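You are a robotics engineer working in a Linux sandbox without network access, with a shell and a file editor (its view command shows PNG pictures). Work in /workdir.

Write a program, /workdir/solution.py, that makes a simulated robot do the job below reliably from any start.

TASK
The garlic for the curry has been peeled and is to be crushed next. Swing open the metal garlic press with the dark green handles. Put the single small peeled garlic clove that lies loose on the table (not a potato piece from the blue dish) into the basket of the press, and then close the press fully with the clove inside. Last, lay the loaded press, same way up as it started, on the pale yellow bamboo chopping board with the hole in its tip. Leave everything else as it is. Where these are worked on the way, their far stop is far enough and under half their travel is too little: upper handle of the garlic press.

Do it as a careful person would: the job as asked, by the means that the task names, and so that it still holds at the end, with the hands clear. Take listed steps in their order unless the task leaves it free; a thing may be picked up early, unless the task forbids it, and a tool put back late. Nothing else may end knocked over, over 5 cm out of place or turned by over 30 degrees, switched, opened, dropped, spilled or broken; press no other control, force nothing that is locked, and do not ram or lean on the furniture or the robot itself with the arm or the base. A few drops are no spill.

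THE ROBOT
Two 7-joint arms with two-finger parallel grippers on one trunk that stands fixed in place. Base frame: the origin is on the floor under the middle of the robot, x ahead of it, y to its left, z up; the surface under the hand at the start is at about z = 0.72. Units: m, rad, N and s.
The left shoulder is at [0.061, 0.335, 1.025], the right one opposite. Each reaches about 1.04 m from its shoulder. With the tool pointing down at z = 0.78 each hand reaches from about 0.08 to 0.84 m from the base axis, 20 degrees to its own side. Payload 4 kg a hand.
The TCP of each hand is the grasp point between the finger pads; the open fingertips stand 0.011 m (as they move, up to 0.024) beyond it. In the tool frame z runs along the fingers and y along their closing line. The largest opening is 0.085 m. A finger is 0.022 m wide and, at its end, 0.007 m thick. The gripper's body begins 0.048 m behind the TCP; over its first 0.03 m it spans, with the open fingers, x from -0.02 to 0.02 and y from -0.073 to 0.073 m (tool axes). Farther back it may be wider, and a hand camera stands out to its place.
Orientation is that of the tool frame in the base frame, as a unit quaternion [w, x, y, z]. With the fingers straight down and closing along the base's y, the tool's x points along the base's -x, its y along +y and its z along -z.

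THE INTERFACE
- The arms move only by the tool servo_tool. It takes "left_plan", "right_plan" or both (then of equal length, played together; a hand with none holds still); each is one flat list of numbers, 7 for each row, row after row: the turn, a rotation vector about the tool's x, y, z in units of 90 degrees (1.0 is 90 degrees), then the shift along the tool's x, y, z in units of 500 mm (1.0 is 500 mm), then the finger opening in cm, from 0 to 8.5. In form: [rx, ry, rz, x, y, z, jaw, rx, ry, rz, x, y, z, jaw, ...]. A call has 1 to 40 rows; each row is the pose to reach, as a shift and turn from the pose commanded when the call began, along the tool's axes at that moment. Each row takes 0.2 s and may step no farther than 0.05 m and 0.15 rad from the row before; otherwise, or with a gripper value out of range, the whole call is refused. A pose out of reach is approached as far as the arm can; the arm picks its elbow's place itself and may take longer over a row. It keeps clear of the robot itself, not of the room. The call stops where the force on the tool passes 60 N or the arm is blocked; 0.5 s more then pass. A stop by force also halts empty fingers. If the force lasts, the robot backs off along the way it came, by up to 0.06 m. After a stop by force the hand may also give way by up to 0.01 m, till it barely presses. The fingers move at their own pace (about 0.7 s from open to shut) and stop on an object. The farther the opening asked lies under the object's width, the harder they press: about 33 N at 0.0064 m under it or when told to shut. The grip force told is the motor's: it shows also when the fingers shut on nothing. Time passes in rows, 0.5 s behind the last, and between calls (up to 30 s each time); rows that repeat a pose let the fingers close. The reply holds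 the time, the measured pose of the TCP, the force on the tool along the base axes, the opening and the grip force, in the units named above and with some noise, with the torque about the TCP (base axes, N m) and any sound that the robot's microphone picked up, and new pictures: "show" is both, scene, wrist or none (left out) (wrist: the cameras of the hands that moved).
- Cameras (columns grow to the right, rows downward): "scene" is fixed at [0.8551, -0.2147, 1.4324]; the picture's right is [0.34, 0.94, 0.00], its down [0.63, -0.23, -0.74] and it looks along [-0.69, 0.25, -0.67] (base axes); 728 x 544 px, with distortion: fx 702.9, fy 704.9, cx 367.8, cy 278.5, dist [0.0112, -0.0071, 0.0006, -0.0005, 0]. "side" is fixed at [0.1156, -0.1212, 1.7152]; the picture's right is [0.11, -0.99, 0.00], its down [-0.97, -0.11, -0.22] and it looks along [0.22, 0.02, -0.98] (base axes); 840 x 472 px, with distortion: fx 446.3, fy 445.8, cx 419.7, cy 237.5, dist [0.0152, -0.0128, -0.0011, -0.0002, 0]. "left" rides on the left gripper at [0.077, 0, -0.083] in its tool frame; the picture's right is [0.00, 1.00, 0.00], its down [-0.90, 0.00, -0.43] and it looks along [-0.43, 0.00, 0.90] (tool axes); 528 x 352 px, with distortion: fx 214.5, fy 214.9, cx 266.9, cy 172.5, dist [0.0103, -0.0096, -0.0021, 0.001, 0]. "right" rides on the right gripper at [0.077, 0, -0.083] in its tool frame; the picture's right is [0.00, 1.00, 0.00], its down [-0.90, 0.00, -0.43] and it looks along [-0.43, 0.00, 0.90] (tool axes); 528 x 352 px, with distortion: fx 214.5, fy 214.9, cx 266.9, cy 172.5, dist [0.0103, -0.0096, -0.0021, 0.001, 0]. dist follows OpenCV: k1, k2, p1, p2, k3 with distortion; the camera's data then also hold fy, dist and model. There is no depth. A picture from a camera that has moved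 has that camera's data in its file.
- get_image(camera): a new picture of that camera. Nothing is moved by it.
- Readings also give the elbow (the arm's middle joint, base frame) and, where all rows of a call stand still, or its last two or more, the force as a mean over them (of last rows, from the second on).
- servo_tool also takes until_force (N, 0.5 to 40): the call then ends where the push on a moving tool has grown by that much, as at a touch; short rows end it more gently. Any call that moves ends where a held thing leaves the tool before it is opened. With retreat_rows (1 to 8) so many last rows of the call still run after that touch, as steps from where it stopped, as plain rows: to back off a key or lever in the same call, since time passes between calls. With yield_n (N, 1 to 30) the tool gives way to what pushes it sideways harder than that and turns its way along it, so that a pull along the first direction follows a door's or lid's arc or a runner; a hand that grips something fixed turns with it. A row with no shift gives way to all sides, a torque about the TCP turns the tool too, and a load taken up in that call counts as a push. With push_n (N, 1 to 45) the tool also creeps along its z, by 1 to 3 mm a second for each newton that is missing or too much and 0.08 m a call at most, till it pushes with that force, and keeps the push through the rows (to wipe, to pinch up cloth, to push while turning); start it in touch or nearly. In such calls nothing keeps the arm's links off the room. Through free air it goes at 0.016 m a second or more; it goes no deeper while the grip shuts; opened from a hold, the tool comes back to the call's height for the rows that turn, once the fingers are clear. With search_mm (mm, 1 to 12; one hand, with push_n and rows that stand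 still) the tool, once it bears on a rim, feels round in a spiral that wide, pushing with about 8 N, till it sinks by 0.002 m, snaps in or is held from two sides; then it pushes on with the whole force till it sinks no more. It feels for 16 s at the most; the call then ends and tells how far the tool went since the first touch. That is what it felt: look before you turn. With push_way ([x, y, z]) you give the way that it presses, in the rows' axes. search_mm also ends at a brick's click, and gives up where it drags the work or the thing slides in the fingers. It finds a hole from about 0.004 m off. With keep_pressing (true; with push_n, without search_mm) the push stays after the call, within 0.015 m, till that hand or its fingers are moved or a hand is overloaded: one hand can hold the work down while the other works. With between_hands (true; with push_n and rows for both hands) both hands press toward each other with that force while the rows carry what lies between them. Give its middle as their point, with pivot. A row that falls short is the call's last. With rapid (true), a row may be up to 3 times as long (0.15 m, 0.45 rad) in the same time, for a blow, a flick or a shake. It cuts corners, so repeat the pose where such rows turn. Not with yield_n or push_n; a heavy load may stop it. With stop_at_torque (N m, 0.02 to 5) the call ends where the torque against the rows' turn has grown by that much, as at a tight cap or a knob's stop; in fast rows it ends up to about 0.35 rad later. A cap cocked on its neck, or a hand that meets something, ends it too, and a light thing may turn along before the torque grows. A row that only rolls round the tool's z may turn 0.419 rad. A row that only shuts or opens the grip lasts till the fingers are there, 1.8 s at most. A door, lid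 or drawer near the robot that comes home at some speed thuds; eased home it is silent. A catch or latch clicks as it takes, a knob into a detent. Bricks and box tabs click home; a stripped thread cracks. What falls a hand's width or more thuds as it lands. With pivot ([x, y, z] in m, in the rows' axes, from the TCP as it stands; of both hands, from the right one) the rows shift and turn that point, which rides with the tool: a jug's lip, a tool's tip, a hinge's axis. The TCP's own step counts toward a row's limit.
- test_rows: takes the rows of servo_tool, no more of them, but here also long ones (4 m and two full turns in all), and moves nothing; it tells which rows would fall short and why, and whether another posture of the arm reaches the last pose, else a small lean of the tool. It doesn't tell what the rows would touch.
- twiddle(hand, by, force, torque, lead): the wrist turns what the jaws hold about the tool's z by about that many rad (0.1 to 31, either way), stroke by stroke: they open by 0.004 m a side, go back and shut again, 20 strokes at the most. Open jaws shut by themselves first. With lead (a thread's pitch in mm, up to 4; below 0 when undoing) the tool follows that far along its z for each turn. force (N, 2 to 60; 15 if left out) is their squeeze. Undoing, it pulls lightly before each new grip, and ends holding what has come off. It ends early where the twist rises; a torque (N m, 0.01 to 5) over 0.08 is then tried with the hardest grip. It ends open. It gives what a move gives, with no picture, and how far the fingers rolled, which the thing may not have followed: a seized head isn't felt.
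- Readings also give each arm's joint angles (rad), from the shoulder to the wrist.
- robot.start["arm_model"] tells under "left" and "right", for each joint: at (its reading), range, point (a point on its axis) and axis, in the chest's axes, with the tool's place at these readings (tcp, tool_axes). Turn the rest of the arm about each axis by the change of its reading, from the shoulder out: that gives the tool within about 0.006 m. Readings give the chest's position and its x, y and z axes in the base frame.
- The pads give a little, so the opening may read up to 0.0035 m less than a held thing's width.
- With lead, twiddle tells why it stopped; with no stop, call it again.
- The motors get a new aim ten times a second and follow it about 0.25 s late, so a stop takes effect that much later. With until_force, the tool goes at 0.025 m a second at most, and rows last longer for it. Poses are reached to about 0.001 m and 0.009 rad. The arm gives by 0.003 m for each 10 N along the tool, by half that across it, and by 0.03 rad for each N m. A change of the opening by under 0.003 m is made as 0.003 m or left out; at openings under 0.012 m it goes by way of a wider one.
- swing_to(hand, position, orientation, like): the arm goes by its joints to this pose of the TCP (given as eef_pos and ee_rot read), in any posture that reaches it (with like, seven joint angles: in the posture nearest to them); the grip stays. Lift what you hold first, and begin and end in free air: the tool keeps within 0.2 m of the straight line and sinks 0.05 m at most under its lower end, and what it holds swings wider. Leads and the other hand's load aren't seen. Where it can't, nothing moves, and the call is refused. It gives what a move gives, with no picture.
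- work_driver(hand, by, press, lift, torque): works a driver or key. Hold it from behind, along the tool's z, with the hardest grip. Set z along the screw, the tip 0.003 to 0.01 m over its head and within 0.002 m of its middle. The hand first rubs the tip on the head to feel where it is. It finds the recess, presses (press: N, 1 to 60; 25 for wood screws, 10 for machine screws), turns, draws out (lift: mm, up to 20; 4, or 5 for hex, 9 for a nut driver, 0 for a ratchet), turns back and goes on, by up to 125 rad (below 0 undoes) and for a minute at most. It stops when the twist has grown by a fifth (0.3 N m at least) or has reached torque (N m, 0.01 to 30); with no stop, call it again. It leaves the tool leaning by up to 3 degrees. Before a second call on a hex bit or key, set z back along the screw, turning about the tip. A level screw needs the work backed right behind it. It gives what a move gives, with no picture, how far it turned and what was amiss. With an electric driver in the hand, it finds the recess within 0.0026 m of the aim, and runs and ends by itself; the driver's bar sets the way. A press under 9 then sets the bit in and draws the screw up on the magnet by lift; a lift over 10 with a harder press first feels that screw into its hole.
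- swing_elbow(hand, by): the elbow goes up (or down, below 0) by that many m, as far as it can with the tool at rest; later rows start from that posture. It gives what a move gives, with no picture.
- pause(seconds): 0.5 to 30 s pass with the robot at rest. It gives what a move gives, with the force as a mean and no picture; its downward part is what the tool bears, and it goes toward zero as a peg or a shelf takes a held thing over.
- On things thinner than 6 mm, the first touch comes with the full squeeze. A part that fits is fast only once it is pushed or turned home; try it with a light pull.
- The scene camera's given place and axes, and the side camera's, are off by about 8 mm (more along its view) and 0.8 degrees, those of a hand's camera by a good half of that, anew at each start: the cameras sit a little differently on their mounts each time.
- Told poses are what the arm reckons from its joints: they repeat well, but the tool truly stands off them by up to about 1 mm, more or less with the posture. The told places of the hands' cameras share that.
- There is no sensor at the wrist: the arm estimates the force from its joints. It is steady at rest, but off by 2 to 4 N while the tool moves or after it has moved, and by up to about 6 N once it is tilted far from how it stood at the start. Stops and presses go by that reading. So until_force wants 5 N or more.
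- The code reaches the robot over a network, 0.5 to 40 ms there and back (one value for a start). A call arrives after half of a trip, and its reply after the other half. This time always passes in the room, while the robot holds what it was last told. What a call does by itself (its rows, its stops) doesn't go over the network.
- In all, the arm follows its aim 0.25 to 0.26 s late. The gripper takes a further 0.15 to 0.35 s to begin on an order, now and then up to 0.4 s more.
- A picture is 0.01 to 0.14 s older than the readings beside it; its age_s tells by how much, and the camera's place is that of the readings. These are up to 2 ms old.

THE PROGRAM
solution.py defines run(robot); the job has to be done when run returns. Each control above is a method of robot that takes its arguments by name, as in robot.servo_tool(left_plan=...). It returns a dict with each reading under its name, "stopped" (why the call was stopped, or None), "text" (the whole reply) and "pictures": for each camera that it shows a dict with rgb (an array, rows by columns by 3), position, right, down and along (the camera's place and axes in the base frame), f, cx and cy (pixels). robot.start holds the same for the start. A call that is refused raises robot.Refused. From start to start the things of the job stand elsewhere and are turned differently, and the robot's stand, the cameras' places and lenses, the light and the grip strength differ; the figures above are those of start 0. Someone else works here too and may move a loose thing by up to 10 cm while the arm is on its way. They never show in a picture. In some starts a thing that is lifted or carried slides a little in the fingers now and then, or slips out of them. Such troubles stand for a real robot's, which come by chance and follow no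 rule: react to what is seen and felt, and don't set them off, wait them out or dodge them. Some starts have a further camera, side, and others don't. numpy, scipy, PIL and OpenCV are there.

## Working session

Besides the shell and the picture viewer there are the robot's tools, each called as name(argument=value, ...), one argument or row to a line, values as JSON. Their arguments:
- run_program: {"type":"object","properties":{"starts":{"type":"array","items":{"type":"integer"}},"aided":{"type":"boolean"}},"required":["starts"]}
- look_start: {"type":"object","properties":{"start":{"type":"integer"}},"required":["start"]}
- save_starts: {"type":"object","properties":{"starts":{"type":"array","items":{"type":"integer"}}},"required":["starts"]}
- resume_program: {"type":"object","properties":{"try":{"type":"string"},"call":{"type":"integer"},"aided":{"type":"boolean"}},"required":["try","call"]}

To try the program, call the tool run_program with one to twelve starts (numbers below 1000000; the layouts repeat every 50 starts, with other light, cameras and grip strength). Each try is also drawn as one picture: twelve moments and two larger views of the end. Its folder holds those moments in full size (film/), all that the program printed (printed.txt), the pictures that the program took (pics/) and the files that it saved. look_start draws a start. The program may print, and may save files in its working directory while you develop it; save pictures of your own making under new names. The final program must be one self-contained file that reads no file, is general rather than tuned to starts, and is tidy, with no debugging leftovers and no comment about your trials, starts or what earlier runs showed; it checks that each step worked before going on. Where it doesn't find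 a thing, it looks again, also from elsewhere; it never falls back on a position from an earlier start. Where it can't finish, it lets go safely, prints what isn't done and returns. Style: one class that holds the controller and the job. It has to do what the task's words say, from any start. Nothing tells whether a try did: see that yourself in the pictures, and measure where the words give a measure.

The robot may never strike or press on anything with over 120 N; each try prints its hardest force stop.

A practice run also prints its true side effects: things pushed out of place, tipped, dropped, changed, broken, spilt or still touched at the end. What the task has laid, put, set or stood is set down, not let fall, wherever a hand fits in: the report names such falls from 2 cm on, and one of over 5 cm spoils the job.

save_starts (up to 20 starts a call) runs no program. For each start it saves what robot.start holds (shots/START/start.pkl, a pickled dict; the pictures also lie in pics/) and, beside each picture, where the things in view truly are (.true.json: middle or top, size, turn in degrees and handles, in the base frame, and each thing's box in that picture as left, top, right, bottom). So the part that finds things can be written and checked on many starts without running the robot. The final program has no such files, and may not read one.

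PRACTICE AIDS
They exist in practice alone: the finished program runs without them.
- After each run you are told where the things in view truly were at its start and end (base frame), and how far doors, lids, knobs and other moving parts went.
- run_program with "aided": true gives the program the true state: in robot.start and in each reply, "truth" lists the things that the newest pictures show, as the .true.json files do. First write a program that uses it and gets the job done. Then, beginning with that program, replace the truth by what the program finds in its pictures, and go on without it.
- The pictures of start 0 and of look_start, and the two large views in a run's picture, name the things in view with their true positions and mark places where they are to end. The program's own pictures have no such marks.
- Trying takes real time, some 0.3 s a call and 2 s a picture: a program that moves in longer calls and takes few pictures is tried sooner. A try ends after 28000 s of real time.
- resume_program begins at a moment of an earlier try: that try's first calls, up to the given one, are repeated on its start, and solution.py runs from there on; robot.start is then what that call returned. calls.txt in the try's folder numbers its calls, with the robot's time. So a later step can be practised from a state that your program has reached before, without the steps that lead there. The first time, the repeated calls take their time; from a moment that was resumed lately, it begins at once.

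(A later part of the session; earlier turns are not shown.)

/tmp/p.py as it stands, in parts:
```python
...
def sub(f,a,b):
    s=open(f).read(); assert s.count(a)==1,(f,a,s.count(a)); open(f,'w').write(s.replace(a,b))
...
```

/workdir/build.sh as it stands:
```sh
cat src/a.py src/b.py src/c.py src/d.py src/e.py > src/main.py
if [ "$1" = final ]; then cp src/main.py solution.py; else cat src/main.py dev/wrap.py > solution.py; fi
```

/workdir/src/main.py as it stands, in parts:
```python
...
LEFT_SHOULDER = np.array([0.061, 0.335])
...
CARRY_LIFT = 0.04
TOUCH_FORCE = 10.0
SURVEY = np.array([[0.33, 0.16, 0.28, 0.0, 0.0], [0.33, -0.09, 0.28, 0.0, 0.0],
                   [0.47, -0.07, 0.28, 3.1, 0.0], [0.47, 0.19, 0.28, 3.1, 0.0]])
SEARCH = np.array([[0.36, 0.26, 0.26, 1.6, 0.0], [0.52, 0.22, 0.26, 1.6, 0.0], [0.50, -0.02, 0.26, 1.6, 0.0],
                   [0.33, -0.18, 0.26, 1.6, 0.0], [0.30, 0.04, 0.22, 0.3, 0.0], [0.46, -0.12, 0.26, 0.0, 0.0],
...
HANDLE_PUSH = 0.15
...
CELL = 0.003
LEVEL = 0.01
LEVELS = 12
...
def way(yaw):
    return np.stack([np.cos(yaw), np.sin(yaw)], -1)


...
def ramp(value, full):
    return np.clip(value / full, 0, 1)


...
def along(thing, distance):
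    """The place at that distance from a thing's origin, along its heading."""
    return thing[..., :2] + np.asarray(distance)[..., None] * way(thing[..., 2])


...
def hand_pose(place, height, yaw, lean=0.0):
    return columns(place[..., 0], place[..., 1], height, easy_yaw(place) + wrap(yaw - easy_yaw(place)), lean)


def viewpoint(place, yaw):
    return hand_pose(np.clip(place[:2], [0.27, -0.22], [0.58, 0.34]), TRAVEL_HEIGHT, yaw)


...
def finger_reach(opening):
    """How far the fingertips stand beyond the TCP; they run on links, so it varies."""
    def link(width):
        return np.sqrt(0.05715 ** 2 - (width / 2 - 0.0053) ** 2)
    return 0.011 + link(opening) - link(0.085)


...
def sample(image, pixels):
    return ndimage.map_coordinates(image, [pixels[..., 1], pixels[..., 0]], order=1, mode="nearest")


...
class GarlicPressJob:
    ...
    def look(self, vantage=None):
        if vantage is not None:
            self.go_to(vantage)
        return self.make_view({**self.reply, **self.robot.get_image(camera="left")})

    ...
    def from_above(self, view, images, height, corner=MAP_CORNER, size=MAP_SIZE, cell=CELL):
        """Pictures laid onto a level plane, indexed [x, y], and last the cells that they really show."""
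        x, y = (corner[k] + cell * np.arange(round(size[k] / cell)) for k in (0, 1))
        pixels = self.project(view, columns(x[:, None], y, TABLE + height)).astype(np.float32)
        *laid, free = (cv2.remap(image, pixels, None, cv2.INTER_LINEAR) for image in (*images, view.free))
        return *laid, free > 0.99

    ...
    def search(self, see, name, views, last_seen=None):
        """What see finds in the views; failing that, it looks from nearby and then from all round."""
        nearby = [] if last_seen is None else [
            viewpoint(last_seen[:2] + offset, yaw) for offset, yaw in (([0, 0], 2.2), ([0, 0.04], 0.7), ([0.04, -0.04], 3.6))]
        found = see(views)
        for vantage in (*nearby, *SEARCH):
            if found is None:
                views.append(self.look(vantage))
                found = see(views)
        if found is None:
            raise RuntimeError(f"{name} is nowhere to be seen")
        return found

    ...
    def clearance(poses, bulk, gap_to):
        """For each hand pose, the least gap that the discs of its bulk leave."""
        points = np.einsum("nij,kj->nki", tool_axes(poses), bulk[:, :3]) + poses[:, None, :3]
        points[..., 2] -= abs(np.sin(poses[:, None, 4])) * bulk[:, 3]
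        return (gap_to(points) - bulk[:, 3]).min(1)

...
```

```bash
cd /workdir && cat src/d.py
```

```text
    # ------------------------------------------------------------------ free room

    def find_table_edge(self, views):
        """Where the table begins: it is plain red, and the floor before it is striped."""
        plain = 0
        for view in views:
            shades = np.log(cv2.GaussianBlur(view.red, (0, 0), 1.5) + 20)
            grain, redness, shown = self.from_above(view, [np.hypot(*np.gradient(shades)), view.redness], 0)
            red = (redness > 0.2) & shown
            plain += ndimage.binary_opening(red & (grain < max(2.2 * np.median(grain[red]), 0.006)), disc(5))
        self.table_edge = MAP_CORNER[0] + CELL * np.argwhere(max(blobs(plain > 1, 1), key=np.sum))[:, 0].min()

    def map_room(self, views):
        """Map, level by level, the distance to the things that stay put.

        A point is free if some view shows the red table, the press or the board right through it.
        Above the highest level at which the views agree on a place's colours it is free as well.
        """
        job_things = self.press_parts(self.press, 0), self.board_parts(self.board)
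        laid = []
        for view in views:
            patches = blobs(ndimage.binary_opening(view.redness > 0.2, disc(5)), 600)
            through = np.any(patches + [self.shade(view, parts) for parts in job_things], 0).astype(np.float32)
            laid.append([self.from_above(view, [through, view.red, view.green], level * LEVEL) for level in range(LEVELS)])
        through, red, green, shown = np.moveaxis(np.array(laid), 2, 0)
        taken = ~(through * shown > 0.5).any(0)
        taken[:, :int((self.table_edge - MAP_CORNER[0]) / CELL) + 2] = False
        taken &= ndimage.binary_dilation(ndimage.binary_opening(taken[0], disc(3)), disc(11))
        count = np.maximum(shown.sum(0), 1)
        discord = sum((np.square(colour - (colour * shown).sum(0) / count) * shown).sum(0) for colour in (red, green))
        discord = np.sqrt(ndimage.uniform_filter(discord / np.maximum(count - 1, 1), (1, 9, 9)) + 1)
        agreeing = taken & (discord < discord.min(0) + 8)
        tops = ndimage.median_filter((agreeing * np.arange(LEVELS)[:, None, None]).max(0), 7)
        self.room = np.ones((LEVELS + 1, *tops.shape))
        for level in range(LEVELS):
            things = blobs(ndimage.binary_opening(taken[level] & (level <= ndimage.maximum_filter(tops, 5))), 70)
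            if things:
                inside = np.any(things, 0)
                self.room[level] = CELL * (ndimage.distance_transform_edt(~inside) - ndimage.distance_transform_edt(inside))

    def cells(self, points):
        cells = np.round((points[..., :2] - MAP_CORNER) / CELL).astype(int)
        return tuple(np.moveaxis(np.clip(cells, 0, np.array(self.room.shape[1:]) - 1), -1, 0))

    def gap_to_things(self, points):
        """Level distance from points (x, y, height) to the board and all that stays put."""
        levels = np.clip((points[..., 2] - 0.004) // LEVEL, 0, LEVELS).astype(int)
        gaps = self.room[(levels, *self.cells(points))]
        for distance, radius in ((0, 0.088), (0.07, 0.039)):
            to_board = np.linalg.norm(points[..., :2] - along(self.board, distance), axis=-1) - radius
            gaps = np.where(points[..., 2] < BOARD_HEIGHT + 0.004, np.minimum(gaps, to_board), gaps)
        return gaps

    @staticmethod
    def gap_to_open_press(points, press):
        """Level distance from points to the parts of the open press that reach up to them."""
        offsets = points[..., :2] - press[..., None, :2]
        forward, aside = (np.sum(offsets * way(press[..., None, 2] + turn), -1) for turn in (0, np.pi / 2))
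        height = points[..., 2] - 0.006
        front = np.select([height < 0.013, height < RIM_HEIGHT + 0.002], [PRESS_LENGTH - 0.01, 0.04],
                          (height - HINGE_HEIGHT) / np.tan(WIDE_OPEN) + 0.012 * (height < 0.08))
        gaps = np.hypot(forward - np.clip(forward, PRESS_LENGTH * np.cos(WIDE_OPEN), front), aside) - 0.016
        return np.where(height < HINGE_HEIGHT + PRESS_LENGTH * np.sin(WIDE_OPEN), gaps, 1.0)

    @staticmethod
    def clearance(poses, bulk, gap_to):
        """For each hand pose, the least gap that the discs of its bulk leave."""
        points = np.einsum("nij,kj->nki", tool_axes(poses), bulk[:, :3]) + poses[:, None, :3]
        points[..., 2] -= abs(np.sin(poses[:, None, 4])) * bulk[:, 3]
        return (gap_to(points) - bulk[:, 3]).min(1)

    def route(self, goal, load, open_press):
        """A way for what is held to above the goal, round the things in between rather than over them."""
        here, bulk = self.where(), np.vstack([hand_bulk(self.jaw), load])
        vias = [here[:2], goal[:2]] + [(here[:2] + goal[:2]) / 2 + 0.04 * np.array(offset)
                                       for offset in product(range(-3, 4), repeat=2)]
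        lifts = [0.02] * (open_press is None) + [CARRY_LIFT, 0.047, 0.065, 0.09, 0.19]
        best = np.inf, None
        for lift, via, shares in product(lifts, vias, ((0, 1), (0, 0), (1, 1), (0.5, 0.5))):
            height = self.resting_height + lift
            turning = [np.r_[via, height, here[3] + share * (goal[3] - here[3]), 0] for share in shares]
            route = [raised(here, height), *turning, raised(goal, height)]
            cost = height + 0.03 * (np.linalg.norm(via - here[:2]) + np.linalg.norm(via - goal[:2]))
            if cost < best[0]:
                poses = self.path([route[0], *route], 0.015)
                gaps = self.clearance(poses, bulk, self.gap_to_things)
                cost += 0.06 * np.clip(0.035 - gaps, 0, None).sum()
                if open_press is not None:
                    gaps = np.minimum(gaps, self.clearance(poses, bulk, partial(self.gap_to_open_press, press=open_press)))
                wanted = min(0.012, gaps[0], gaps[-1])
                off_table = max(min(self.table_edge + 0.05, here[0], goal[0]) - via[0], 0)
                cost += 20 * max(wanted - gaps.min(), 0) + 20 * max(-gaps.min(), 0) + 5 * off_table
                cost += 0.003 * np.sum(self.gap_to_things(poses[:, :3] * [1, 1, 0]) < 0.02)
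                cost += 10 * (twist(poses).max() > TWIST_LIMIT + 0.1)
                best = min(best, (cost, route), key=lambda option: option[0])
        return [raised(pose, max(pose[2], self.resting_height + CARRY_LIFT)) for pose in best[1]]

    def carry(self, goal, load, open_press=None, has_slid=lambda: False):
        """Carry in short legs, and see after each that the load still sits in the fingers."""
        poses = self.path([self.where(), *self.route(goal, load, open_press)], 0.016)
        for leg in np.array_split(poses, -(-len(poses) // 5)):
            self.move(*leg)
            if not self.holds() or has_slid():
                raise RuntimeError("the load has slipped")

    # ------------------------------------------------------------------ where the hand takes hold

    @staticmethod
    def handle_hold(press, opening, back=0.0):
        """The hand holding the upper handle by its sides at that opening, or drawn back from there."""
        lean, depth = HANDLE_LEAN - opening, 0.015 + back
        forward = HANDLE_GRIP * np.cos(opening) - 0.003 * np.sin(opening) + depth * np.sin(lean)
        height = HANDLE_GRIP * np.sin(opening) + 0.003 * np.cos(opening) + depth * np.cos(lean)
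        return hand_pose(along(press, forward), HINGE_HEIGHT + height + 0.001 * np.sin(opening), press[..., 2], lean)

    def on_handle(self, opening):
        """The hand with its shut fingertips on top of the upper handle at that opening."""
        height = HINGE_HEIGHT + HANDLE_PUSH * np.sin(opening) + (0.008 + 0.011 * np.sin(opening)) / np.cos(opening)
        return hand_pose(along(self.press, HANDLE_PUSH * np.cos(opening)), height + finger_reach(0), self.press[2] + np.pi)

    def carrying_hold(self, press, flip):
        height = self.floor_under(press) + 0.003 + finger_reach(0.022)
        return hand_pose(along(press, CARRY_GRIP), height, press[2] + flip)

    def carrying_plan(self, places, flips):
        """The way round to grip the press, and which of the places to take it to."""
        def effort(plan):
            flip, place = plan
            ends = np.array([self.carrying_hold(press, flip) for press in (self.press, place)])
            turns = abs(ends[1, 3] - ends[0, 3]) + 0.15 * abs(ends[0, 3] - self.where()[3])
            return turns + 0.7 * (flip == 0) + 10 * np.sum(twist(ends) > TWIST_LIMIT)
        return min(product(flips, places), key=effort)

    def clove_holds(self):
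        """Hand poses round the clove, and how much each is frowned on for its skew and tight room."""
        skews = np.radians([0, 15, -15, 30, -30] * 2)
        yaws = self.clove[2] + skews + np.repeat([0, np.pi], 5)
        holds = hand_pose(self.clove, 0.0003 + finger_reach(0.014), yaws)
        tight = np.clip(0.006 - self.clearance(holds, hand_bulk(JAW_READY), self.gap_to_things), 0, None)
        return holds, 0.02 * abs(skews) + tight + (twist(holds) > TWIST_LIMIT)

    def cramping(self, holds, presses):
        """How far the open press, at each of its poses, comes too near the hand at each hold."""
        return np.array([np.clip(0.015 - self.clearance(hold[None], hand_bulk(JAW_READY),
                                                        partial(self.gap_to_open_press, press=presses)), 0, None)
                         for hold in holds])

    # ------------------------------------------------------------------ where the press is worked

    def awkwardness(self, presses):
        """How badly each pose of the press suits the work, in metres of room that it lacks."""
        base = along(presses[:, None], np.linspace(0, PRESS_LENGTH, 10))
        gaps = self.gap_to_things(columns(base[..., :1], base[..., 1:], [0, 0.02, 0.03])).min((1, 2))
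        lacks = [2 * (self.table_edge + 0.035 - base[..., 0].min(1)), 1.5 * (0.036 - gaps)]
        for opening, back in product((0, WIDE_OPEN), (0, 0.04)):
            holds = self.handle_hold(presses, opening, back)
            lacks.append(0.2 * (0.005 - self.clearance(holds, hand_bulk(JAW_READY), self.gap_to_things)))
        if not self.loaded:
            holds, frowns = self.clove_holds()
            lacks.append((frowns[:, None] + 2 * self.cramping(holds, presses)).min(0) - frowns.min())
            lacks.append(0.05 - np.linalg.norm(base - self.clove[:2], axis=-1).min(1))
        return np.clip(lacks, 0, None).sum(0) + 0.004 * self.strain(presses) ** 2

    @staticmethod
    def strain(presses):
        """Up to 1, the arm follows the handle's whole swing with room to spare in its joints.

        That is so while the hinge lies in an ellipse, as seen from the shoulder along the press,
        and the wrist keeps off the other shoulder.
        """
        ahead, aside = (np.sum((presses[:, :2] - LEFT_SHOULDER) * way(presses[:, 2] + turn), 1) for turn in (0, np.pi / 2))
        to_other_shoulder = np.linalg.norm(along(presses, 0.42) - LEFT_SHOULDER * [1, -1], axis=1)
        strain = np.maximum(np.hypot((ahead - 0.07) / 0.105, (aside - 0.38) / 0.125), 0.14 / to_other_shoulder)
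        return np.where((strain < 1) & (abs(wrap(presses[:, 2] - np.radians(255))) < 0.5), strain, np.inf)

    def work_place(self):
        """The best pose for working the press; None if it lies well enough as it is."""
        grid = np.mgrid[0.24:0.62:0.01, -0.04:0.34:0.01, 230:281:5, :1].reshape(4, -1).T * [1, 1, np.pi / 180, 0]
        grid = grid[self.strain(grid) < 0.88] + [0, 0, 0, self.press[3]]
        costs = self.awkwardness(grid) + 0.01 * np.linalg.norm(grid[:, :2] - self.press[:2], axis=1)
        return None if self.awkwardness(self.press[None])[0] < costs.min() + 0.012 else grid[costs.argmin()]
```

```bash
cd /workdir && cat src/e.py
```

```text
    # ------------------------------------------------------------------ checking

    def confirm_press(self, vantage=None, tolerance=0.025):
        """Look, and go on only if the press is about where it was thought to be."""
        view = self.look(vantage)
        before, now = self.press, self.follow_press(view)
        self.press = before if now is None else now
        if now is None or has_moved(before, now, PRESS_LENGTH, tolerance):
            raise RuntimeError("the press is not where it was")
        return view

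    def confirm_clove(self, vantage):
        before = self.clove
        self.clove = self.search(self.see_clove, "the clove", [self.look(vantage)], self.clove)
        self.clove[2] = before[2] + wrap(self.clove[2] - before[2], np.pi)
        self.clove_taken = False
        if has_moved(before, self.clove, 0.015):
            raise RuntimeError("the clove is not where it was")

    def board_beside_press(self, view, press, floor):
        view.free[self.shade(view, self.press_parts(press, floor))] = 0
        return self.see_board([view])

    def take_stock(self):
        """Look at the press from its side, where its opening shows, then at what it lies on or holds."""
        sides = [viewpoint(along(self.press, 0.045) - 0.03 * way(yaw), yaw) for yaw in self.press[2] + np.radians([90, -90])]
        view = self.look(min(sides, key=twist))
        before, self.press = self.press, self.search(self.see_press, "the press", [view], self.press)
        if has_moved(before, self.press, PRESS_LENGTH, 0.025):
            return
        if self.floor_under(self.press):
            board = self.board_beside_press(view, self.press, BOARD_HEIGHT)
            self.board = board if board is not None else self.search(self.see_board, "the board", [], self.board)
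        elif self.press[3] == WIDE_OPEN and np.isfinite(self.strain(self.press[None])):
            view = self.confirm_press(hand_pose(along(self.press, 0.045), 0.11, self.press[2] + np.pi))
            self.loaded, self.crushed = self.basket_is_filled(view), False
        if self.press[3] == 0 and not self.crushed:
            self.loaded = self.clove_taken = False
        self.settled = True

    def lies_on_board(self):
        off_middle = np.linalg.norm(along(self.press, PRESS_LENGTH / 2) - self.board[:2])
        return off_middle < 0.025

    # ------------------------------------------------------------------ the steps

    def survey(self):
        self.swing("right", RIGHT_PARKED, self.reply["right_joint angles"])
        self.jaw = 0.085
        views = [self.make_view(self.robot.start)] + [self.look(vantage) for vantage in SURVEY]
        self.calibrate_by_fingers(views)
        self.board = self.search(self.see_board, "the board", views)
        self.calibrate_by_board(views)
        self.press = self.search(self.see_press, "the press", views)
        self.find_table_edge(views)
        self.map_room(views)
        self.clove = self.search(self.see_clove, "the clove", views)
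        self.jaw = JAW_READY

    def pick_up_press(self, places):
        """Grip the press from above, and give the way round that it is gripped."""
        flip, _ = self.carrying_plan(places, (np.pi, 0))
        for height in (0.15, 0.08):
            self.confirm_press(raised(self.carrying_hold(self.press, flip), height))
        self.move(raised(self.carrying_hold(self.press, flip), 0.072))
        self.reach_round(self.carrying_hold(self.press, flip), "the press")
        self.confirm_press(tolerance=0.008)
        self.grasp("the press", JAW_PRESS, 0.027)
        self.resting_height = self.where()[2] - self.floor_under(self.press)
        return flip

    def carry_press(self, place, flip):
        lengths = np.tile(np.linspace(0.005, PRESS_LENGTH - 0.008, 9), 2)
        openings = np.repeat([0, self.press[3]], 9)
        load = columns((CARRY_GRIP - lengths * np.cos(openings)) * np.cos(flip), 0,
                       self.resting_height - lengths * np.sin(openings), np.where(lengths < 0.06, 0.018, 0.013))
        try:
            self.carry(self.carrying_hold(place, flip), load, has_slid=lambda: self.press_sag(self.look(), flip) > 0.01)
        finally:
            here = self.where()
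            self.press = np.r_[here[:2] - CARRY_GRIP * way(here[3] - flip), here[3] - flip, self.press[3]]

    def put_down_press(self, flip):
        self.set_down(self.carrying_hold(self.press, flip), JAW_READY)
        self.back_off(0.05)

    def lies_ready(self):
        """Whether the press can be worked where it lies; if not, it is laid elsewhere."""
        place = self.work_place()
        if place is not None:
            flip = self.pick_up_press([place])
            self.carry_press(place, flip)
            self.put_down_press(flip)
        return place is None

    def take_handle(self):
        self.confirm_press(self.handle_hold(self.press, self.press[3], 0.04))
        self.move(self.handle_hold(self.press, self.press[3], 0.04))
        self.reach_round(self.handle_hold(self.press, self.press[3]), "the upper handle")
        self.confirm_press(tolerance=0.008)
        self.grasp("the upper handle", JAW_PRESS, 0.027)

    def swing_handle(self, start, end, pace=0.06, touch=None):
        openings = np.linspace(start, end, int(abs(end - start) / pace) + 2)[1:]
        return self.move(*[self.handle_hold(self.press, opening) for opening in openings], touch=touch)

    def leave_handle(self):
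        self.grip(JAW_READY)
        self.back_off(0.045)

    def open_press(self):
        if self.lies_ready():
            self.take_handle()
            self.swing_handle(self.press[3], WIDE_OPEN - 0.035)
            self.leave_handle()

    def pick_up_clove(self):
        holds, frowns = self.clove_holds()
        turns = abs(holds[:, 3] - hand_pose(self.press, 0, self.press[2] + np.pi)[3])
        choice = np.argmin(frowns + 2 * self.cramping(holds, self.press[None])[:, 0] + 0.001 * turns)
        for height in (0.15, 0.075):
            self.confirm_clove(raised(self.clove_holds()[0][choice], height))
        hold = self.clove_holds()[0][choice]
        self.go_to(raised(hold, 0.05))
        self.reach_round(hold, "the clove")
        self.grasp("the clove", JAW_CLOVE, 0.02)
        self.resting_height, self.clove_taken = hold[2], True
        return hold

    def over_basket(self, back=0.0, lift=0.0):
        height = RIM_HEIGHT + 0.0005 + finger_reach(0.014) + lift
        return hand_pose(along(self.press, BASKET + 0.001 + back), height, self.press[2] + np.pi)

    def load_clove(self):
        if not self.lies_ready():
            return
        origin = self.pick_up_clove()
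        load = [(0, 0, origin[2], 0.014)]
        self.carry(self.over_basket(0.022), load, self.press)
        try:
            self.confirm_press()
        except RuntimeError:
            self.carry(origin, load, self.press)
            raise
        self.move(self.over_basket(0.022, 0.006), self.over_basket(lift=0.006), step=0.008)
        self.set_down(self.over_basket(), 0.022)
        self.move(self.over_basket(0.005, 0.008), self.over_basket(0.03, 0.04), step=0.015)
        self.jaw = JAW_READY

    def close_press(self):
        """Swing the upper handle down until its plunger is about to rest on the clove."""
        if self.lies_ready():
            self.take_handle()
            self.swing_handle(self.press[3], 2 * AJAR)
            self.swing_handle(2 * AJAR, AJAR, pace=0.03, touch=TOUCH_FORCE)
            self.leave_handle()

    def crush_clove(self):
        """Press the handle down from above. A clove in the basket resists before the press is shut."""
        for height in (0.08, 0.03):
            top = self.on_handle(self.press[3])
            self.confirm_press(raised(top, top[2] + height))
        self.grip(0.0)
        arc = [self.on_handle(opening) for opening in np.linspace(self.press[3], -0.06, 12)]
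        self.move(raised(arc[0], arc[0][2] + 0.008))
        if not self.move(*arc, step=0.004, touch=self.crushing_force):
            raise RuntimeError("the fingers missed the upper handle")
        self.crushed |= self.where()[2] > self.on_handle(SHUT)[2]
        self.crushing_force = 40.0
        self.back_off(0.05)
        self.jaw = JAW_READY

    def board_places(self):
        return [np.r_[along(self.board, 0.004) - PRESS_LENGTH / 2 * way(heading), heading, 0]
                for heading in self.board[2] + np.array([0, np.pi])]

    def lay_on_board(self):
        self.board = self.search(self.see_board, "the board", [self.look(viewpoint(self.board, 2.2))], self.board)
        flip = self.pick_up_press(self.board_places())
        origin = self.press
        for _ in range(4):
            self.carry_press(self.carrying_plan(self.board_places(), [flip])[1], flip)
            board = self.board_beside_press(self.look(), self.press, self.where()[2] - self.resting_height)
            if board is None:
                break
            before, self.board = self.board, board
            if not has_moved(before, board, 0.05):
                self.put_down_press(flip)
                return
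        self.carry_press(origin, flip)
        raise RuntimeError("the board is not where it was")

    def next_step(self):
        """What is to be done now, and its name; None once the job is done."""
        if self.clove is None:
            return self.survey, "finding the press, the clove and the board"
        if not self.settled:
            return self.take_stock, "checking the press"
        if not self.loaded and self.press[3] < WIDE_OPEN:
            return self.open_press, "opening the press"
        if not self.loaded:
            return self.load_clove, "putting the clove into the basket"
        if self.press[3] > 2 * AJAR:
            return self.close_press, "closing the press"
        if self.press[3] > 0:
            return self.crush_clove, "pressing the handle home"
        if not self.lies_on_board():
            return self.lay_on_board, "laying the press on the board"
        return None

    def attempt(self, step, name):
        try:
            step()
            return True
        except (RuntimeError, ValueError, self.robot.Refused) as trouble:
            print(f"While {name}: {trouble}.")
            return False

    def work(self):
        attempts = Counter()
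        step = self.next_step()
        while step and attempts[step] < ATTEMPTS:
            attempts[step] += 1
            self.settled = False
            if not self.attempt(*step):
                self.attempt(self.let_go, "letting go")
            if self.settled:
                attempts[step] = 0
            step = self.next_step()
        self.attempt(self.let_go, "letting go")
        print(f"Not done: {step[1]} and what follows it." if step else "The loaded press lies shut on the board.")


def run(robot):
    GarlicPressJob(robot).work()
```

```bash
cd /workdir && bash build.sh && awk 'length>120 {print FILENAME": "FNR": "length": "$0}' src/[a-e].py; grep -n "np.clip(.*/ *[0-9.]*, 0, 1)" src/[a-e].py; python3 - <<'E'
import re,ast
src=open('src/main.py').read()
t=ast.parse(src)
names=set()
for n in ast.walk(t):
    if isinstance(n,ast.FunctionDef): names.add(n.name)
for n in t.body:
    if isinstance(n,ast.Assign):
        for x in ast.walk(n.targets[0]):
            if isinstance(x,ast.Name): names.add(x.id)
    if isinstance(n,(ast.Import,ast.ImportFrom)):
        for a in n.names: names.add(a.asname or a.name)
for n in ast.walk(t):
    if isinstance(n,ast.Attribute) and isinstance(n.value,ast.Name) and n.value.id=='self': names.add(n.attr)
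for n in sorted(names):
    c=len(re.findall(r'\b'+n+r'\b',src))
    if c<2: print('unused',n)
E
python3 -m pyflakes src/main.py 2>&1 | head; cat dev/p.py; cat dev/t9.py; ls runs | tail -15
```

```text
src/c.py: 384: 126:             viewpoint(last_seen[:2] + offset, yaw) for offset, yaw in (([0, 0], 2.2), ([0, 0.04], 0.7), ([0.04, -0.04], 3.6))]
src/d.py: 24: 123:             laid.append([self.from_above(view, [through, view.red, view.green], level * LEVEL) for level in range(LEVELS)])
src/d.py: 39: 124:                 self.room[level] = CELL * (ndimage.distance_transform_edt(~inside) - ndimage.distance_transform_edt(inside))
src/d.py: 89: 123:                     gaps = np.minimum(gaps, self.clearance(poses, bulk, partial(self.gap_to_open_press, press=open_press)))
src/d.py: 119: 123:         return hand_pose(along(self.press, HANDLE_PUSH * np.cos(opening)), height + finger_reach(0), self.press[2] + np.pi)
src/d.py: 171: 123:         ahead, aside = (np.sum((presses[:, :2] - LEFT_SHOULDER) * way(presses[:, 2] + turn), 1) for turn in (0, np.pi / 2))
src/e.py: 26: 125:         sides = [viewpoint(along(self.press, 0.045) - 0.03 * way(yaw), yaw) for yaw in self.press[2] + np.radians([90, -90])]
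src/c.py:133:                weights.append(np.clip(strength / 40, 0, 1) ** 2)
src/c.py:148:        return (np.clip(strength / 30, 0, 1) * (abs(offsets) < 1.8)).sum() / (len(offsets) + 25)
src/c.py:218:        walls = np.clip(abs(np.diff(sample(view.green, pixels))).sum(1) / 100, 0, 1)
src/c.py:311:        pale = np.clip((green - 0.5 * red) / 50, 0, 1) * (0.6 + 0.4 * np.clip(yellow / 25, 0, 1))
unused __init__
python3.13: No module named pyflakes
import re
def sub(f,a,b):
    s=open(f).read(); assert s.count(a)==1,(f,a,s.count(a)); open(f,'w').write(s.replace(a,b))
def between(f,a,b,new):
    s=open(f).read(); i=s.index(a); k=s.index(b,i) if b else len(s); open(f,'w').write(s[:i]+new+s[k:])
# t9.py gainR gainG gainB runs... : replay press recognition on recorded views under a colour cast
exec(open('dev/u.py').read())
from multiprocessing import Pool
import os
cv2.setNumThreads(1)
gain=np.array(list(map(float,sys.argv[1:4])))
def cast(s):
    s=dict(s); p=dict(s['pictures']['left']); a=p['rgb'].astype(np.float32)
    p['rgb']=np.where(a>=253,np.maximum(a*gain,253),a*gain).clip(0,255).astype(np.uint8); s['pictures']={'left':p}; return s
def one(run):
    D=pickle.load(open(run+'/log.pkl','rb')); L=D['log']; j=GarlicPressJob(Fake(L[0])); j.mount=D['mount']
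    j.board=next(tb(s) for s in L if tb(s) is not None); res=[]; sv=[]
    seen_none=0
    for n,s in enumerate(L[:175]):
        if s.get('where')!='take_stock': seen_none=0
        if 'left' not in s.get('pictures',{}): continue
        seen_none+=1
        t=tp(s); w=s.get('where','survey')
        if w=='survey':
            sv.append(j.make_view(cast(s)))
            if len(sv)==5:
                j.press=None; p=j.see_press(sv); t=next(tp(q) for q in L if tp(q) is not None)
                res.append((run[5:],n,'survey',err(p,t),max(j.fit_press(v,t)[0] for v in sv)))
            continue
        if t is None or s['left_gripper_width']<.03: continue
        if t[3]<0.02: t[3]=0
        if t[3]>2.1: t[3]=WIDE_OPEN
        v=j.make_view(cast(s)); j.press=t+[.002,-.002,.01,0]
        high=s['left_eef_pos'][2]>.96 or (w=='take_stock' and seen_none>2)
        if w=='take_stock' and high:
            if seen_none>1: continue
            res.append((run[5:],n,'stock',err(j.see_press([v]),t),j.fit_press(v,t)[0]))
        elif not high and (w!='load_clove'):
            res.append((run[5:],n,'follow',err(j.follow_press(v),t),j.fit_press(v,t)[0]))
    return res
with Pool(os.cpu_count()) as P: R=sum(P.map(one,sys.argv[4:]),[])
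for kind in ('survey','stock','follow'):
    r=[x for x in R if x[2]==kind]
    bad=[x for x in r if x[3] is None or np.hypot(*x[3][:2])>14 or abs(x[3][2])>5 or abs(x[3][3])>10]
    print(kind,len(r),'match pct',np.percentile([x[4] for x in r],[0,2,10,50]).round(2).tolist(),'bad',len(bad),[(x[0],x[1],None if x[3] is None else x[3].round().tolist(),round(float(x[4]),2)) for x in bad[:8]])
040_start38
040_start39
040_start80
041_start108
041_start115
041_start60
041_start68
041_start72
041_start83
042_start117
042_start51
042_start55
042_start65
042_start71
042_start74
```

```bash
cd /workdir && cp -r src src_ctx6 && python3 - <<'E'
exec(open('dev/p.py').read())
c,d,e='src/c.py','src/d.py','src/e.py'
sub(c,"np.clip(strength / 40, 0, 1) ** 2","ramp(strength, 40) ** 2")
sub(c,"np.clip(strength / 30, 0, 1)","ramp(strength, 30)")
sub(c,"np.clip(abs(np.diff(sample(view.green, pixels))).sum(1) / 100, 0, 1)","ramp(abs(np.diff(sample(view.green, pixels))).sum(1), 100)")
sub(c,"np.clip((green - 0.5 * red) / 50, 0, 1) * (0.6 + 0.4 * np.clip(yellow / 25, 0, 1))","ramp(green - 0.5 * red, 50) * (0.6 + 0.4 * ramp(yellow, 25))")
sub(c,"""        nearby = [] if last_seen is None else [
            viewpoint(last_seen[:2] + offset, yaw) for offset, yaw in (([0, 0], 2.2), ([0, 0.04], 0.7), ([0.04, -0.04], 3.6))]
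""","""        nearby = [] if last_seen is None else [viewpoint(last_seen[:2] + aside[:2], aside[2]) for aside in NEARBY]
""")
sub('src/a.py',"SEARCH = np.array(","NEARBY = np.array([[0.0, 0.0, 2.2], [0.0, 0.04, 0.7], [0.04, -0.04, 3.6]])\nSEARCH = np.array(")
sub('src/a.py',"""TOUCH_FORCE = 10.0
SURVEY""","""TOUCH_FORCE = 10.0

# Hand poses for looking: first, then (as x and y offset and yaw) round a lost thing, then everywhere.
SURVEY""")
sub(d,"""            laid.append([self.from_above(view, [through, view.red, view.green], level * LEVEL) for level in range(LEVELS)])
""","""            images = through, view.red, view.green
            laid.append([self.from_above(view, images, level * LEVEL) for level in range(LEVELS)])
""")
sub(d,"""                self.room[level] = CELL * (ndimage.distance_transform_edt(~inside) - ndimage.distance_transform_edt(inside))
""","""                gap, depth = ndimage.distance_transform_edt(~inside), ndimage.distance_transform_edt(inside)
                self.room[level] = CELL * (gap - depth)
""")
sub(d,"""                    gaps = np.minimum(gaps, self.clearance(poses, bulk, partial(self.gap_to_open_press, press=open_press)))
""","""                    gap_to_press = partial(self.gap_to_open_press, press=open_press)
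                    gaps = np.minimum(gaps, self.clearance(poses, bulk, gap_to_press))
""")
sub(d,"""        return hand_pose(along(self.press, HANDLE_PUSH * np.cos(opening)), height + finger_reach(0), self.press[2] + np.pi)
""","""        place = along(self.press, HANDLE_PUSH * np.cos(opening))
        return hand_pose(place, height + finger_reach(0), self.press[2] + np.pi)
""")
sub(d,"""        ahead, aside = (np.sum((presses[:, :2] - LEFT_SHOULDER) * way(presses[:, 2] + turn), 1) for turn in (0, np.pi / 2))
""","""        offsets = presses[:, :2] - LEFT_SHOULDER
        ahead, aside = (np.sum(offsets * way(presses[:, 2] + turn), 1) for turn in (0, np.pi / 2))
""")
sub(e,"""        sides = [viewpoint(along(self.press, 0.045) - 0.03 * way(yaw), yaw) for yaw in self.press[2] + np.radians([90, -90])]
        view = self.look(min(sides, key=twist))
""","""        yaws = self.press[2] + np.radians([90, -90])
        view = self.look(min((viewpoint(along(self.press, 0.045) - 0.03 * way(yaw), yaw) for yaw in yaws), key=twist))
""")
E
bash build.sh && awk 'length>120 {print FILENAME": "FNR": "length": "$0}' src/[a-e].py; python3 -c "import ast;ast.parse(open('src/main.py').read())"; cat dev/wrap.py; ls runs | tr '\n' ' '; time python3 dev/t9.py 1 1 1 runs/040_*
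```

```text
import pickle as _pickle, time as _time, traceback as _tb


class _Recorder:
    def __init__(self, robot):
        self._r = robot; self.start = robot.start; self.Refused = robot.Refused; self.log = [dict(robot.start, call="start")]; self.where = ""

    def __getattr__(self, name):
        def call(**kw):
            reply = getattr(self._r, name)(**kw)
            self.log.append({**{k: v for k, v in self.log[-1].items() if k.startswith("left_")}, **reply, "call": name, "kw": kw, "where": self.where})
            return reply
        return call


def run(robot):
    rec = _Recorder(robot); job = GarlicPressJob(rec); out = open("trace.txt", "w")
    def fmt(x):
        if isinstance(x, np.ndarray) and x.ndim == 1 and len(x) < 6: return str(np.round(x, 4).tolist())
        return str(x) if isinstance(x, (bool, np.bool_, float, int, str, type(None))) else "."
    def trace(name):
        f = getattr(job, name)
        def g(*a, **k):
            if name in STEPS: rec.where = name; print(len(rec.log) - 1, job.reply.get("t"), "==", name, file=out)
            r = f(*a, **k)
            if name not in STEPS:
                print(len(rec.log) - 1, job.reply.get("t"), "  ", name, "->", fmt(r), "w", job.reply["left_gripper_width"], "F", job.reply["left_ft_force"], "hand", fmt(job.where()), job.reply.get("stopped") or "", file=out, flush=True)
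            return r
        setattr(job, name, g)
    own = job.basket_is_filled
    def by_truth(view):
        mine = own(view)
        if "truth" not in rec.log[-1]: return mine
        c = [t["centre"] for t in rec.log[-1]["truth"] if t["name"] == "peeled garlic clove" and "centre" in t]
        true = bool(c) and np.linalg.norm(np.array(c[0][:2]) - along(job.press, BASKET)) < 0.015
        rec.log[-1]["basket"] = (job.press.copy(), bool(mine), bool(true))
        if true != mine: print("BASKET own", mine, "true", true)
        return mine
    job.basket_is_filled = by_truth
    STEPS = "survey take_stock open_press load_clove close_press crush_clove lay_on_board let_go".split()
    for n in STEPS + "see_press follow_press press_sag see_clove see_board work_place grasp carry set_down swing_handle basket_is_filled".split(): trace(n)
    try:
        job.work()
    except Exception:
        print(_tb.format_exc()[-900:])
    print("calls", len(rec.log), "t", job.reply.get("t"), "cpu", round(_time.process_time()))
    _pickle.dump(dict(log=rec.log, mount=job.mount, room=job.room, margin=job.table_edge), open("log.pkl", "wb"))
003_start0 004_start0 005_start0 006_start0 007_start0 008_start0 009_start6 010_start0 011_start0 012_start0 013_start0 014_start0 015_start0 016_start0 017_start0 018_start0 019_start0 020_start11 020_start15 020_start2 020_start23 020_start36 020_start8 021_start0 021_start2 022_start0 023_start0 024_start0 024_start2 024_start8 025_start0 026_start0 027_start10 027_start17 027_start8 028_start0 028_start2 029_start2 030_start2 031_start0 031_start11 031_start2 031_start8 032_start8 033_start1 033_start12 033_start15 033_start16 033_start17 033_start23 033_start36 033_start8 034_start10 034_start13 034_start14 034_start3 034_start36 034_start4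 034_start5 034_start6 034_start7 034_start9 035_start18 035_start19 035_start20 035_start21 035_start22 035_start24 035_start25 035_start26 035_start27 035_start28 040_start114 040_start132 040_start137 040_start22 040_start29 040_start31 040_start33 040_start34 040_start35 040_start38 040_start39 040_start80 041_start108 041_start115 041_start60 041_start68 041_start72 041_start83 042_start117 042_start51 042_start55 042_start65 042_start71 042_start74 survey 12 match pct [0.62, 0.62, 0.63, 0.65] bad 0 []
stock 76 match pct [0.48, 0.52, 0.56, 0.65] bad 0 []
follow 180 match pct [0.09, 0.4, 0.46, 0.59] bad 1 [('040_start31', 21, [9.0, -18.0, 0.0, 0.0], 0.09)]
real	0m25.944s
user	0m49.935s
sys	0m0.618s
```

```bash
cd /workdir && bash build.sh final && grep -n "truth\|open(\|pickle" solution.py; wc -l solution.py; md5sum solution.py
```

```text
1105 solution.py
4561d901602ab2c376d6e1701d3300ea  solution.py
```

run_program(
  starts=[203,211,226,237],
)

```text
start 203: the program ran to its end; ended at 246 s after 141 calls; force stops 0; side effects: none; picture: runs/043_start203/film.png
truly, at the start (base frame, m): upper handle of the garlic press middle [0.456, 0.034, 0.752], turned to -0.0 degrees (shut 0.0, open 125.0); peeled garlic clove middle [0.365, -0.062, 0.725], turned 33.0 degrees; basket of the garlic press top [0.524, 0.04, 0.726], turned -175.0 degrees; garlic press middle [0.466, 0.035, 0.738], turned -175.0 degrees; bamboo chopping board top [0.578, 0.239, 0.73], turned 90.0 degrees; block of curry roux middle [0.462, -0.159, 0.733], turned 90.0 degrees; block of curry roux middle [0.462, -0.121, 0.733], turned 90.0 degrees; small black dish middle [0.57, -0.135, 0.73], turned 90.0 degrees; piece of carrot middle [0.463, -0.245, 0.738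], turned 109.0 degrees; piece of carrot middle [0.499, -0.254, 0.737], turned -25.0 degrees; block of curry roux middle [0.429, -0.159, 0.733], turned 90.0 degrees; block of curry roux middle [0.429, -0.121, 0.733], turned 90.0 degrees; roux tray middle [0.445, -0.14, 0.73], turned 90.0 degrees; white dish middle [0.475, -0.275, 0.74], turned 90.0 degrees; piece of carrot middle [0.503, -0.291, 0.738], turned 112.0 degrees; piece of carrot middle [0.443, -0.278, 0.736], turned 90.0 degrees
truly, at the end (base frame, m): upper handle of the garlic press middle [0.576, 0.236, 0.763], turned to -0.0 degrees (shut 0.0, open 125.0); peeled garlic clove middle [-12.48, 79.247, -99.995], turned 71.0 degrees; basket of the garlic press top [0.545, 0.297, 0.737], turned -64.0 degrees; garlic press middle [0.571, 0.245, 0.749], turned -64.0 degrees; bamboo chopping board top [0.578, 0.239, 0.73], turned 90.0 degrees; bamboo chopping board middle [0.568, 0.249, 0.725], turned 116.0 degrees; peeled onion middle [0.41, 0.257, 0.749], turned 130.0 degrees; rice cooker lid middle [0.525, -0.51, 0.901], turned to -0.0 degrees (shut 0.0, open 92.0); carrot peeling middle [0.647, 0.111, 0.743], turned 91.0 degrees; carrot peeling middle [0.64, 0.102, 0.746], turned 94.0 degrees; onion skin middle [0.646, 0.082, 0.744], turned 90.0 degrees; curry plate middle [0.805, 0.335, 0.742], turned 90.0 degrees; onion skin middle [0.63, 0.063, 0.751], turned 86.0 degrees; outer onion layer middle [0.677, 0.093, 0.751], turned 90.0 degrees; onion skin middle [0.695, 0.097, 0.737], turned 90.0 degrees; folded paper box middle [0.664, 0.05, 0.74], turned 79.0 degrees
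truly, parts that move: upper handle of the garlic press turns from 0 (shut) to 125 (open) degrees: -0 at the start, -0 to 125 on the way, -0 at the end; rice cooker lid turns from 0 (shut) to 92 (open) degrees: -0 at the start, -0 to -0 on the way, -0 at the end; rice cooker OFF key slides from 0 (shut) to 2 (open) mm: -0 at the start, -0 to -0 on the way, -0 at the end; rice cooker COOK key slides from 0 (shut) to 2 (open) mm: -0 at the start, -0 to -0 on the way, -0 at the end
The loaded press lies shut on the board.

start 211: the program ran to its end; ended at 274 s after 165 calls; force stops 0; side effects: none; picture: runs/043_start211/film.png
truly, at the start (base frame, m): upper handle of the garlic press middle [0.37, 0.024, 0.752], turned to -0.0 degrees (shut 0.0, open 125.0); peeled garlic clove middle [0.574, -0.101, 0.725], turned -8.0 degrees; basket of the garlic press top [0.361, -0.044, 0.726], turned 82.0 degrees; garlic press middle [0.369, 0.014, 0.738], turned 82.0 degrees; bamboo chopping board top [0.578, 0.189, 0.73], turned 90.0 degrees; peeled onion middle [0.41, 0.207, 0.749], turned 130.0 degrees; block of curry roux middle [0.429, -0.209, 0.733], turned 90.0 degrees; block of curry roux middle [0.429, -0.171, 0.733], turned 90.0 degrees; block of curry roux middle [0.462, -0.209, 0.733], turned 90.0 degrees; block of curry roux middle [0.462, -0.171, 0.733], turned 90.0 degrees; roux tray middle [0.445, -0.19, 0.73], turned 90.0 degrees; piece of carrot middle [0.463, -0.295, 0.738], turned 109.0 degrees; piece of carrot middle [0.443, -0.328, 0.736], turned 90.0 degrees; piece of carrot middle [0.499, -0.304, 0.737], turned -25.0 degrees; white dish middle [0.475, -0.325, 0.74], turned 90.0 degrees; piece of carrot middle [0.468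, -0.356, 0.737], turned 53.0 degrees
truly, at the end (base frame, m): upper handle of the garlic press middle [0.576, 0.186, 0.763], turned to -0.0 degrees (shut 0.0, open 125.0); peeled garlic clove middle [-12.481, 79.197, -99.995], turned 87.0 degrees; basket of the garlic press top [0.545, 0.247, 0.737], turned -64.0 degrees; garlic press middle [0.571, 0.195, 0.749], turned -64.0 degrees; bamboo chopping board top [0.578, 0.189, 0.73], turned 90.0 degrees; bamboo chopping board middle [0.568, 0.199, 0.725], turned 116.0 degrees; peeled onion middle [0.41, 0.207, 0.749], turned 130.0 degrees; rice cooker lid middle [0.525, -0.56, 0.901], turned to -0.0 degrees (shut 0.0, open 92.0); carrot peeling middle [0.647, 0.061, 0.743], turned 91.0 degrees; carrot peeling middle [0.64, 0.052, 0.746], turned 94.0 degrees; onion skin middle [0.646, 0.032, 0.744], turned 90.0 degrees; curry plate middle [0.805, 0.285, 0.742], turned 90.0 degrees; onion skin middle [0.63, 0.013, 0.751], turned 86.0 degrees; outer onion layer middle [0.677, 0.043, 0.751], turned 90.0 degrees; onion skin middle [0.695, 0.047, 0.737], turned 90.0 degrees; folded paper box middle [0.664, 0.0, 0.74], turned 79.0 degrees
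truly, parts that move: upper handle of the garlic press turns from 0 (shut) to 125 (open) degrees: -0 at the start, -0 to 125 on the way, -0 at the end; rice cooker lid turns from 0 (shut) to 92 (open) degrees: -0 at the start, -0 to -0 on the way, -0 at the end; rice cooker OFF key slides from 0 (shut) to 2 (open) mm: -0 at the start, -0 to -0 on the way, -0 at the end; dial turns from 0 (shut) to 355 (open) degrees: 0 at the start, 0 to 0 on the way, 0 at the end
While opening the press: the arm stopped (stopped in row 5 (left hand): the held thing left the tool; the commanded pose is now the measured one).
The loaded press lies shut on the board.

start 226: the program ran to its end; ended at 241 s after 141 calls; force stops 0; side effects: none; picture: runs/043_start226/film.png
truly, at the start (base frame, m): upper handle of the garlic press middle [0.4, -0.066, 0.752], turned to -0.0 degrees (shut 0.0, open 125.0); peeled garlic clove middle [0.399, 0.046, 0.725], turned -131.0 degrees; basket of the garlic press top [0.463, -0.092, 0.726], turned 158.0 degrees; garlic press middle [0.409, -0.07, 0.738], turned 158.0 degrees; bamboo chopping board top [0.528, 0.189, 0.73], turned 90.0 degrees; bamboo chopping board middle [0.518, 0.199, 0.725], turned 116.0 degrees; peeled onion middle [0.36, 0.206, 0.749], turned 130.0 degrees; piece of carrot middle [0.449, -0.304, 0.737], turned -25.0 degrees; block of curry roux middle [0.412, -0.209, 0.733], turned 90.0 degrees; small black dish middle [0.52, -0.185, 0.73], turned 90.0 degrees; piece of carrot middle [0.413, -0.295, 0.738], turned 109.0 degrees; block of curry roux middle [0.412, -0.171, 0.733], turned 90.0 degrees; piece of carrot middle [0.453, -0.341, 0.738], turned 112.0 degrees; white dish middle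 [0.425, -0.325, 0.74], turned 90.0 degrees; piece of potato middle [0.583, -0.295, 0.735], turned -87.0 degrees; carrot peeling middle [0.597, 0.061, 0.743], turned 91.0 degrees
truly, at the end (base frame, m): upper handle of the garlic press middle [0.524, 0.188, 0.763], turned to -0.0 degrees (shut 0.0, open 125.0); peeled garlic clove middle [-12.53, 79.193, -99.995], turned -92.0 degrees; basket of the garlic press top [0.494, 0.249, 0.736], turned -64.0 degrees; garlic press middle [0.52, 0.197, 0.749], turned -64.0 degrees; bamboo chopping board top [0.528, 0.189, 0.73], turned 90.0 degrees; bamboo chopping board middle [0.518, 0.199, 0.725], turned 116.0 degrees; rice cooker lid middle [0.475, -0.56, 0.901], turned to -0.0 degrees (shut 0.0, open 92.0); peeled onion middle [0.36, 0.206, 0.749], turned 130.0 degrees; carrot peeling middle [0.597, 0.061, 0.743], turned 91.0 degrees; carrot peeling middle [0.59, 0.052, 0.746], turned 94.0 degrees; onion skin middle [0.596, 0.032, 0.744], turned 90.0 degrees; curry plate middle [0.755, 0.285, 0.742], turned 90.0 degrees; onion skin middle [0.58, 0.013, 0.751], turned 86.0 degrees; outer onion layer middle [0.627, 0.043, 0.751], turned 90.0 degrees; onion skin middle [0.645, 0.047, 0.737], turned 90.0 degrees; folded paper box middle [0.614, 0.0, 0.74], turned 79.0 degrees
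truly, parts that move: upper handle of the garlic press turns from 0 (shut) to 125 (open) degrees: -0 at the start, -0 to 125 on the way, -0 at the end; rice cooker lid turns from 0 (shut) to 92 (open) degrees: -0 at the start, -0 to -0 on the way, -0 at the end; rice cooker OFF key slides from 0 (shut) to 2 (open) mm: -0 at the start, -0 to -0 on the way, -0 at the end; rice cooker COOK key slides from 0 (shut) to 2 (open) mm: -0 at the start, -0 to -0 on the way, -0 at the end
The loaded press lies shut on the board.

start 237: the program ran to its end; ended at 305 s after 192 calls; force stops 0; side effects: none; picture: runs/043_start237/film.png
truly, at the start (base frame, m): upper handle of the garlic press middle [0.36, -0.055, 0.752], turned to -0.0 degrees (shut 0.0, open 125.0); peeled garlic clove middle [0.325, 0.107, 0.725], turned 76.0 degrees; basket of the garlic press top [0.424, -0.031, 0.726], turned -159.0 degrees; garlic press middle [0.37, -0.051, 0.738], turned -159.0 degrees; bamboo chopping board top [0.529, 0.189, 0.73], turned 90.0 degrees; small black dish middle [0.52, -0.185, 0.73], turned 90.0 degrees; peeled onion middle [0.36, 0.206, 0.749], turned 130.0 degrees; bamboo chopping board middle [0.519, 0.199, 0.725], turned 116.0 degrees; dial middle [0.69, -0.185, 0.768], turned to 0.0 degrees (shut 0.0, open 355.0); block of curry roux middle [0.411, -0.171, 0.733], turned 90.0 degrees; block of curry roux middle [0.411, -0.209, 0.733], turned 90.0 degrees; onion skin middle [0.58, 0.012, 0.751], turned 86.0 degrees; onion end middle [0.579, -0.04, 0.726], turned 110.0 degrees; block of curry roux middle [0.378, -0.171, 0.733], turned 90.0 degrees; roux tray middle [0.395, -0.19, 0.73], turned 90.0 degrees; piece of potato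 middle [0.583, -0.295, 0.735], turned -87.0 degrees
truly, at the end (base frame, m): upper handle of the garlic press middle [0.524, 0.187, 0.763], turned to -0.0 degrees (shut 0.0, open 125.0); peeled garlic clove middle [-12.499, 79.202, -99.995], turned 63.0 degrees; basket of the garlic press top [0.494, 0.248, 0.736], turned -64.0 degrees; garlic press middle [0.52, 0.196, 0.749], turned -64.0 degrees; bamboo chopping board top [0.529, 0.189, 0.73], turned 90.0 degrees; bamboo chopping board middle [0.519, 0.199, 0.725], turned 116.0 degrees; rice cooker lid middle [0.475, -0.56, 0.901], turned to -0.0 degrees (shut 0.0, open 92.0); peeled onion middle [0.36, 0.206, 0.749], turned 130.0 degrees; carrot peeling middle [0.597, 0.061, 0.743], turned 91.0 degrees; carrot peeling middle [0.59, 0.052, 0.746], turned 94.0 degrees; onion skin middle [0.596, 0.032, 0.744], turned 90.0 degrees; curry plate middle [0.755, 0.285, 0.742], turned 90.0 degrees; onion skin middle [0.58, 0.012, 0.751], turned 86.0 degrees; outer onion layer middle [0.627, 0.043, 0.751], turned 90.0 degrees; onion skin middle [0.645, 0.046, 0.737], turned 90.0 degrees; folded paper box middle [0.614, 0.0, 0.74], turned 79.0 degrees
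truly, parts that move: upper handle of the garlic press turns from 0 (shut) to 125 (open) degrees: -0 at the start, -0 to 125 on the way, -0 at the end; dial turns from 0 (shut) to 355 (open) degrees: 0 at the start, 0 to 0 on the way, 0 at the end; rice cooker lid turns from 0 (shut) to 92 (open) degrees: -0 at the start, -0 to -0 on the way, -0 at the end; rice cooker OFF key slides from 0 (shut) to 2 (open) mm: -0 at the start, -0 to -0 on the way, -0 at the end; rice cooker COOK key slides from 0 (shut) to 2 (open) mm: -0 at the start, -0 to -0 on the way, -0 at the end; rice cooker WARM key slides from 0 (shut) to 2 (open) mm: -0 at the start, -0 to -0 on the way, -0 at the end
While opening the press: the press is not where it was.
While laying the press on the board: the load has slipped.
While laying the press on the board: the load has slipped.
The loaded press lies shut on the board.
```

```bash
cd /workdir && ls runs/043_start237 runs/043_start237/pics | head -30; sed -n 118,195p runs/043_start237/calls.txt | cut -c1-220
```

```text
runs/043_start237:
calls.txt
film
film.png
pics
printed.txt
solution.py

runs/043_start237/pics:
000_left.json
000_left.png
000_right.json
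000_right.png
000_scene.json
000_scene.png
000_side.json
000_side.png
005_left.json
005_left.png
008_left.json
008_left.png
012_left.json
012_left.png
015_left.json
015_left.png
019_left.json
019_left.png
023_left.json
023_left.png
025_left.json
118 207.7 s servo_tool
119 212.3 s swing_to
120 213.3 s servo_tool
121 213.3 s get_image
122 216.7 s swing_to
123 217.6 s servo_tool
124 217.6 s get_image
125 220.0 s swing_to
126 221.5 s servo_tool
127 221.5 s get_image
128 222.9 s servo_tool
129 222.9 s get_image
130 223.8 s servo_tool
131 226.4 s servo_tool
132 226.4 s get_image
133 227.8 s servo_tool
134 229.6 s servo_tool
135 229.6 s get_image
136 230.9 s servo_tool
137 232.1 s servo_tool
138 233.4 s servo_tool
139 235.1 s servo_tool
140 239.9 s swing_to
141 240.8 s servo_tool
142 240.8 s get_image
143 244.3 s swing_to
144 245.2 s servo_tool
145 245.3 s get_image
146 247.7 s swing_to
147 249.2 s servo_tool
148 249.2 s get_image
149 250.6 s servo_tool
150 250.7 s get_image
151 251.6 s servo_tool
152 254.2 s servo_tool
153 254.2 s get_image
154 255.3 s servo_tool
155 257.2 s servo_tool
156 257.2 s get_image
157 258.8 s servo_tool
158 259.9 s servo_tool
159 261.2 s servo_tool
160 263.1 s servo_tool
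161 267.9 s swing_to
162 268.8 s servo_tool
163 268.8 s get_image
164 272.4 s swing_to
165 273.3 s servo_tool
166 273.3 s get_image
167 275.6 s swing_to
168 277.1 s servo_tool
169 277.2 s get_image
170 278.6 s servo_tool
171 278.6 s get_image
172 279.6 s servo_tool
173 282.1 s servo_tool
174 282.1 s get_image
175 283.3 s servo_tool
176 285.1 s servo_tool
177 285.2 s get_image
178 286.9 s servo_tool
179 286.9 s get_image
180 288.7 s servo_tool
181 288.7 s get_image
182 290.5 s servo_tool
183 290.5 s get_image
184 290.5 s get_image
185 293.2 s servo_tool
186 294.1 s servo_tool
187 295.6 s servo_tool
188 297.5 s servo_tool
189 302.7 s swing_to
190 303.7 s servo_tool
191 303.7 s get_image
192 304.7 s servo_tool
```

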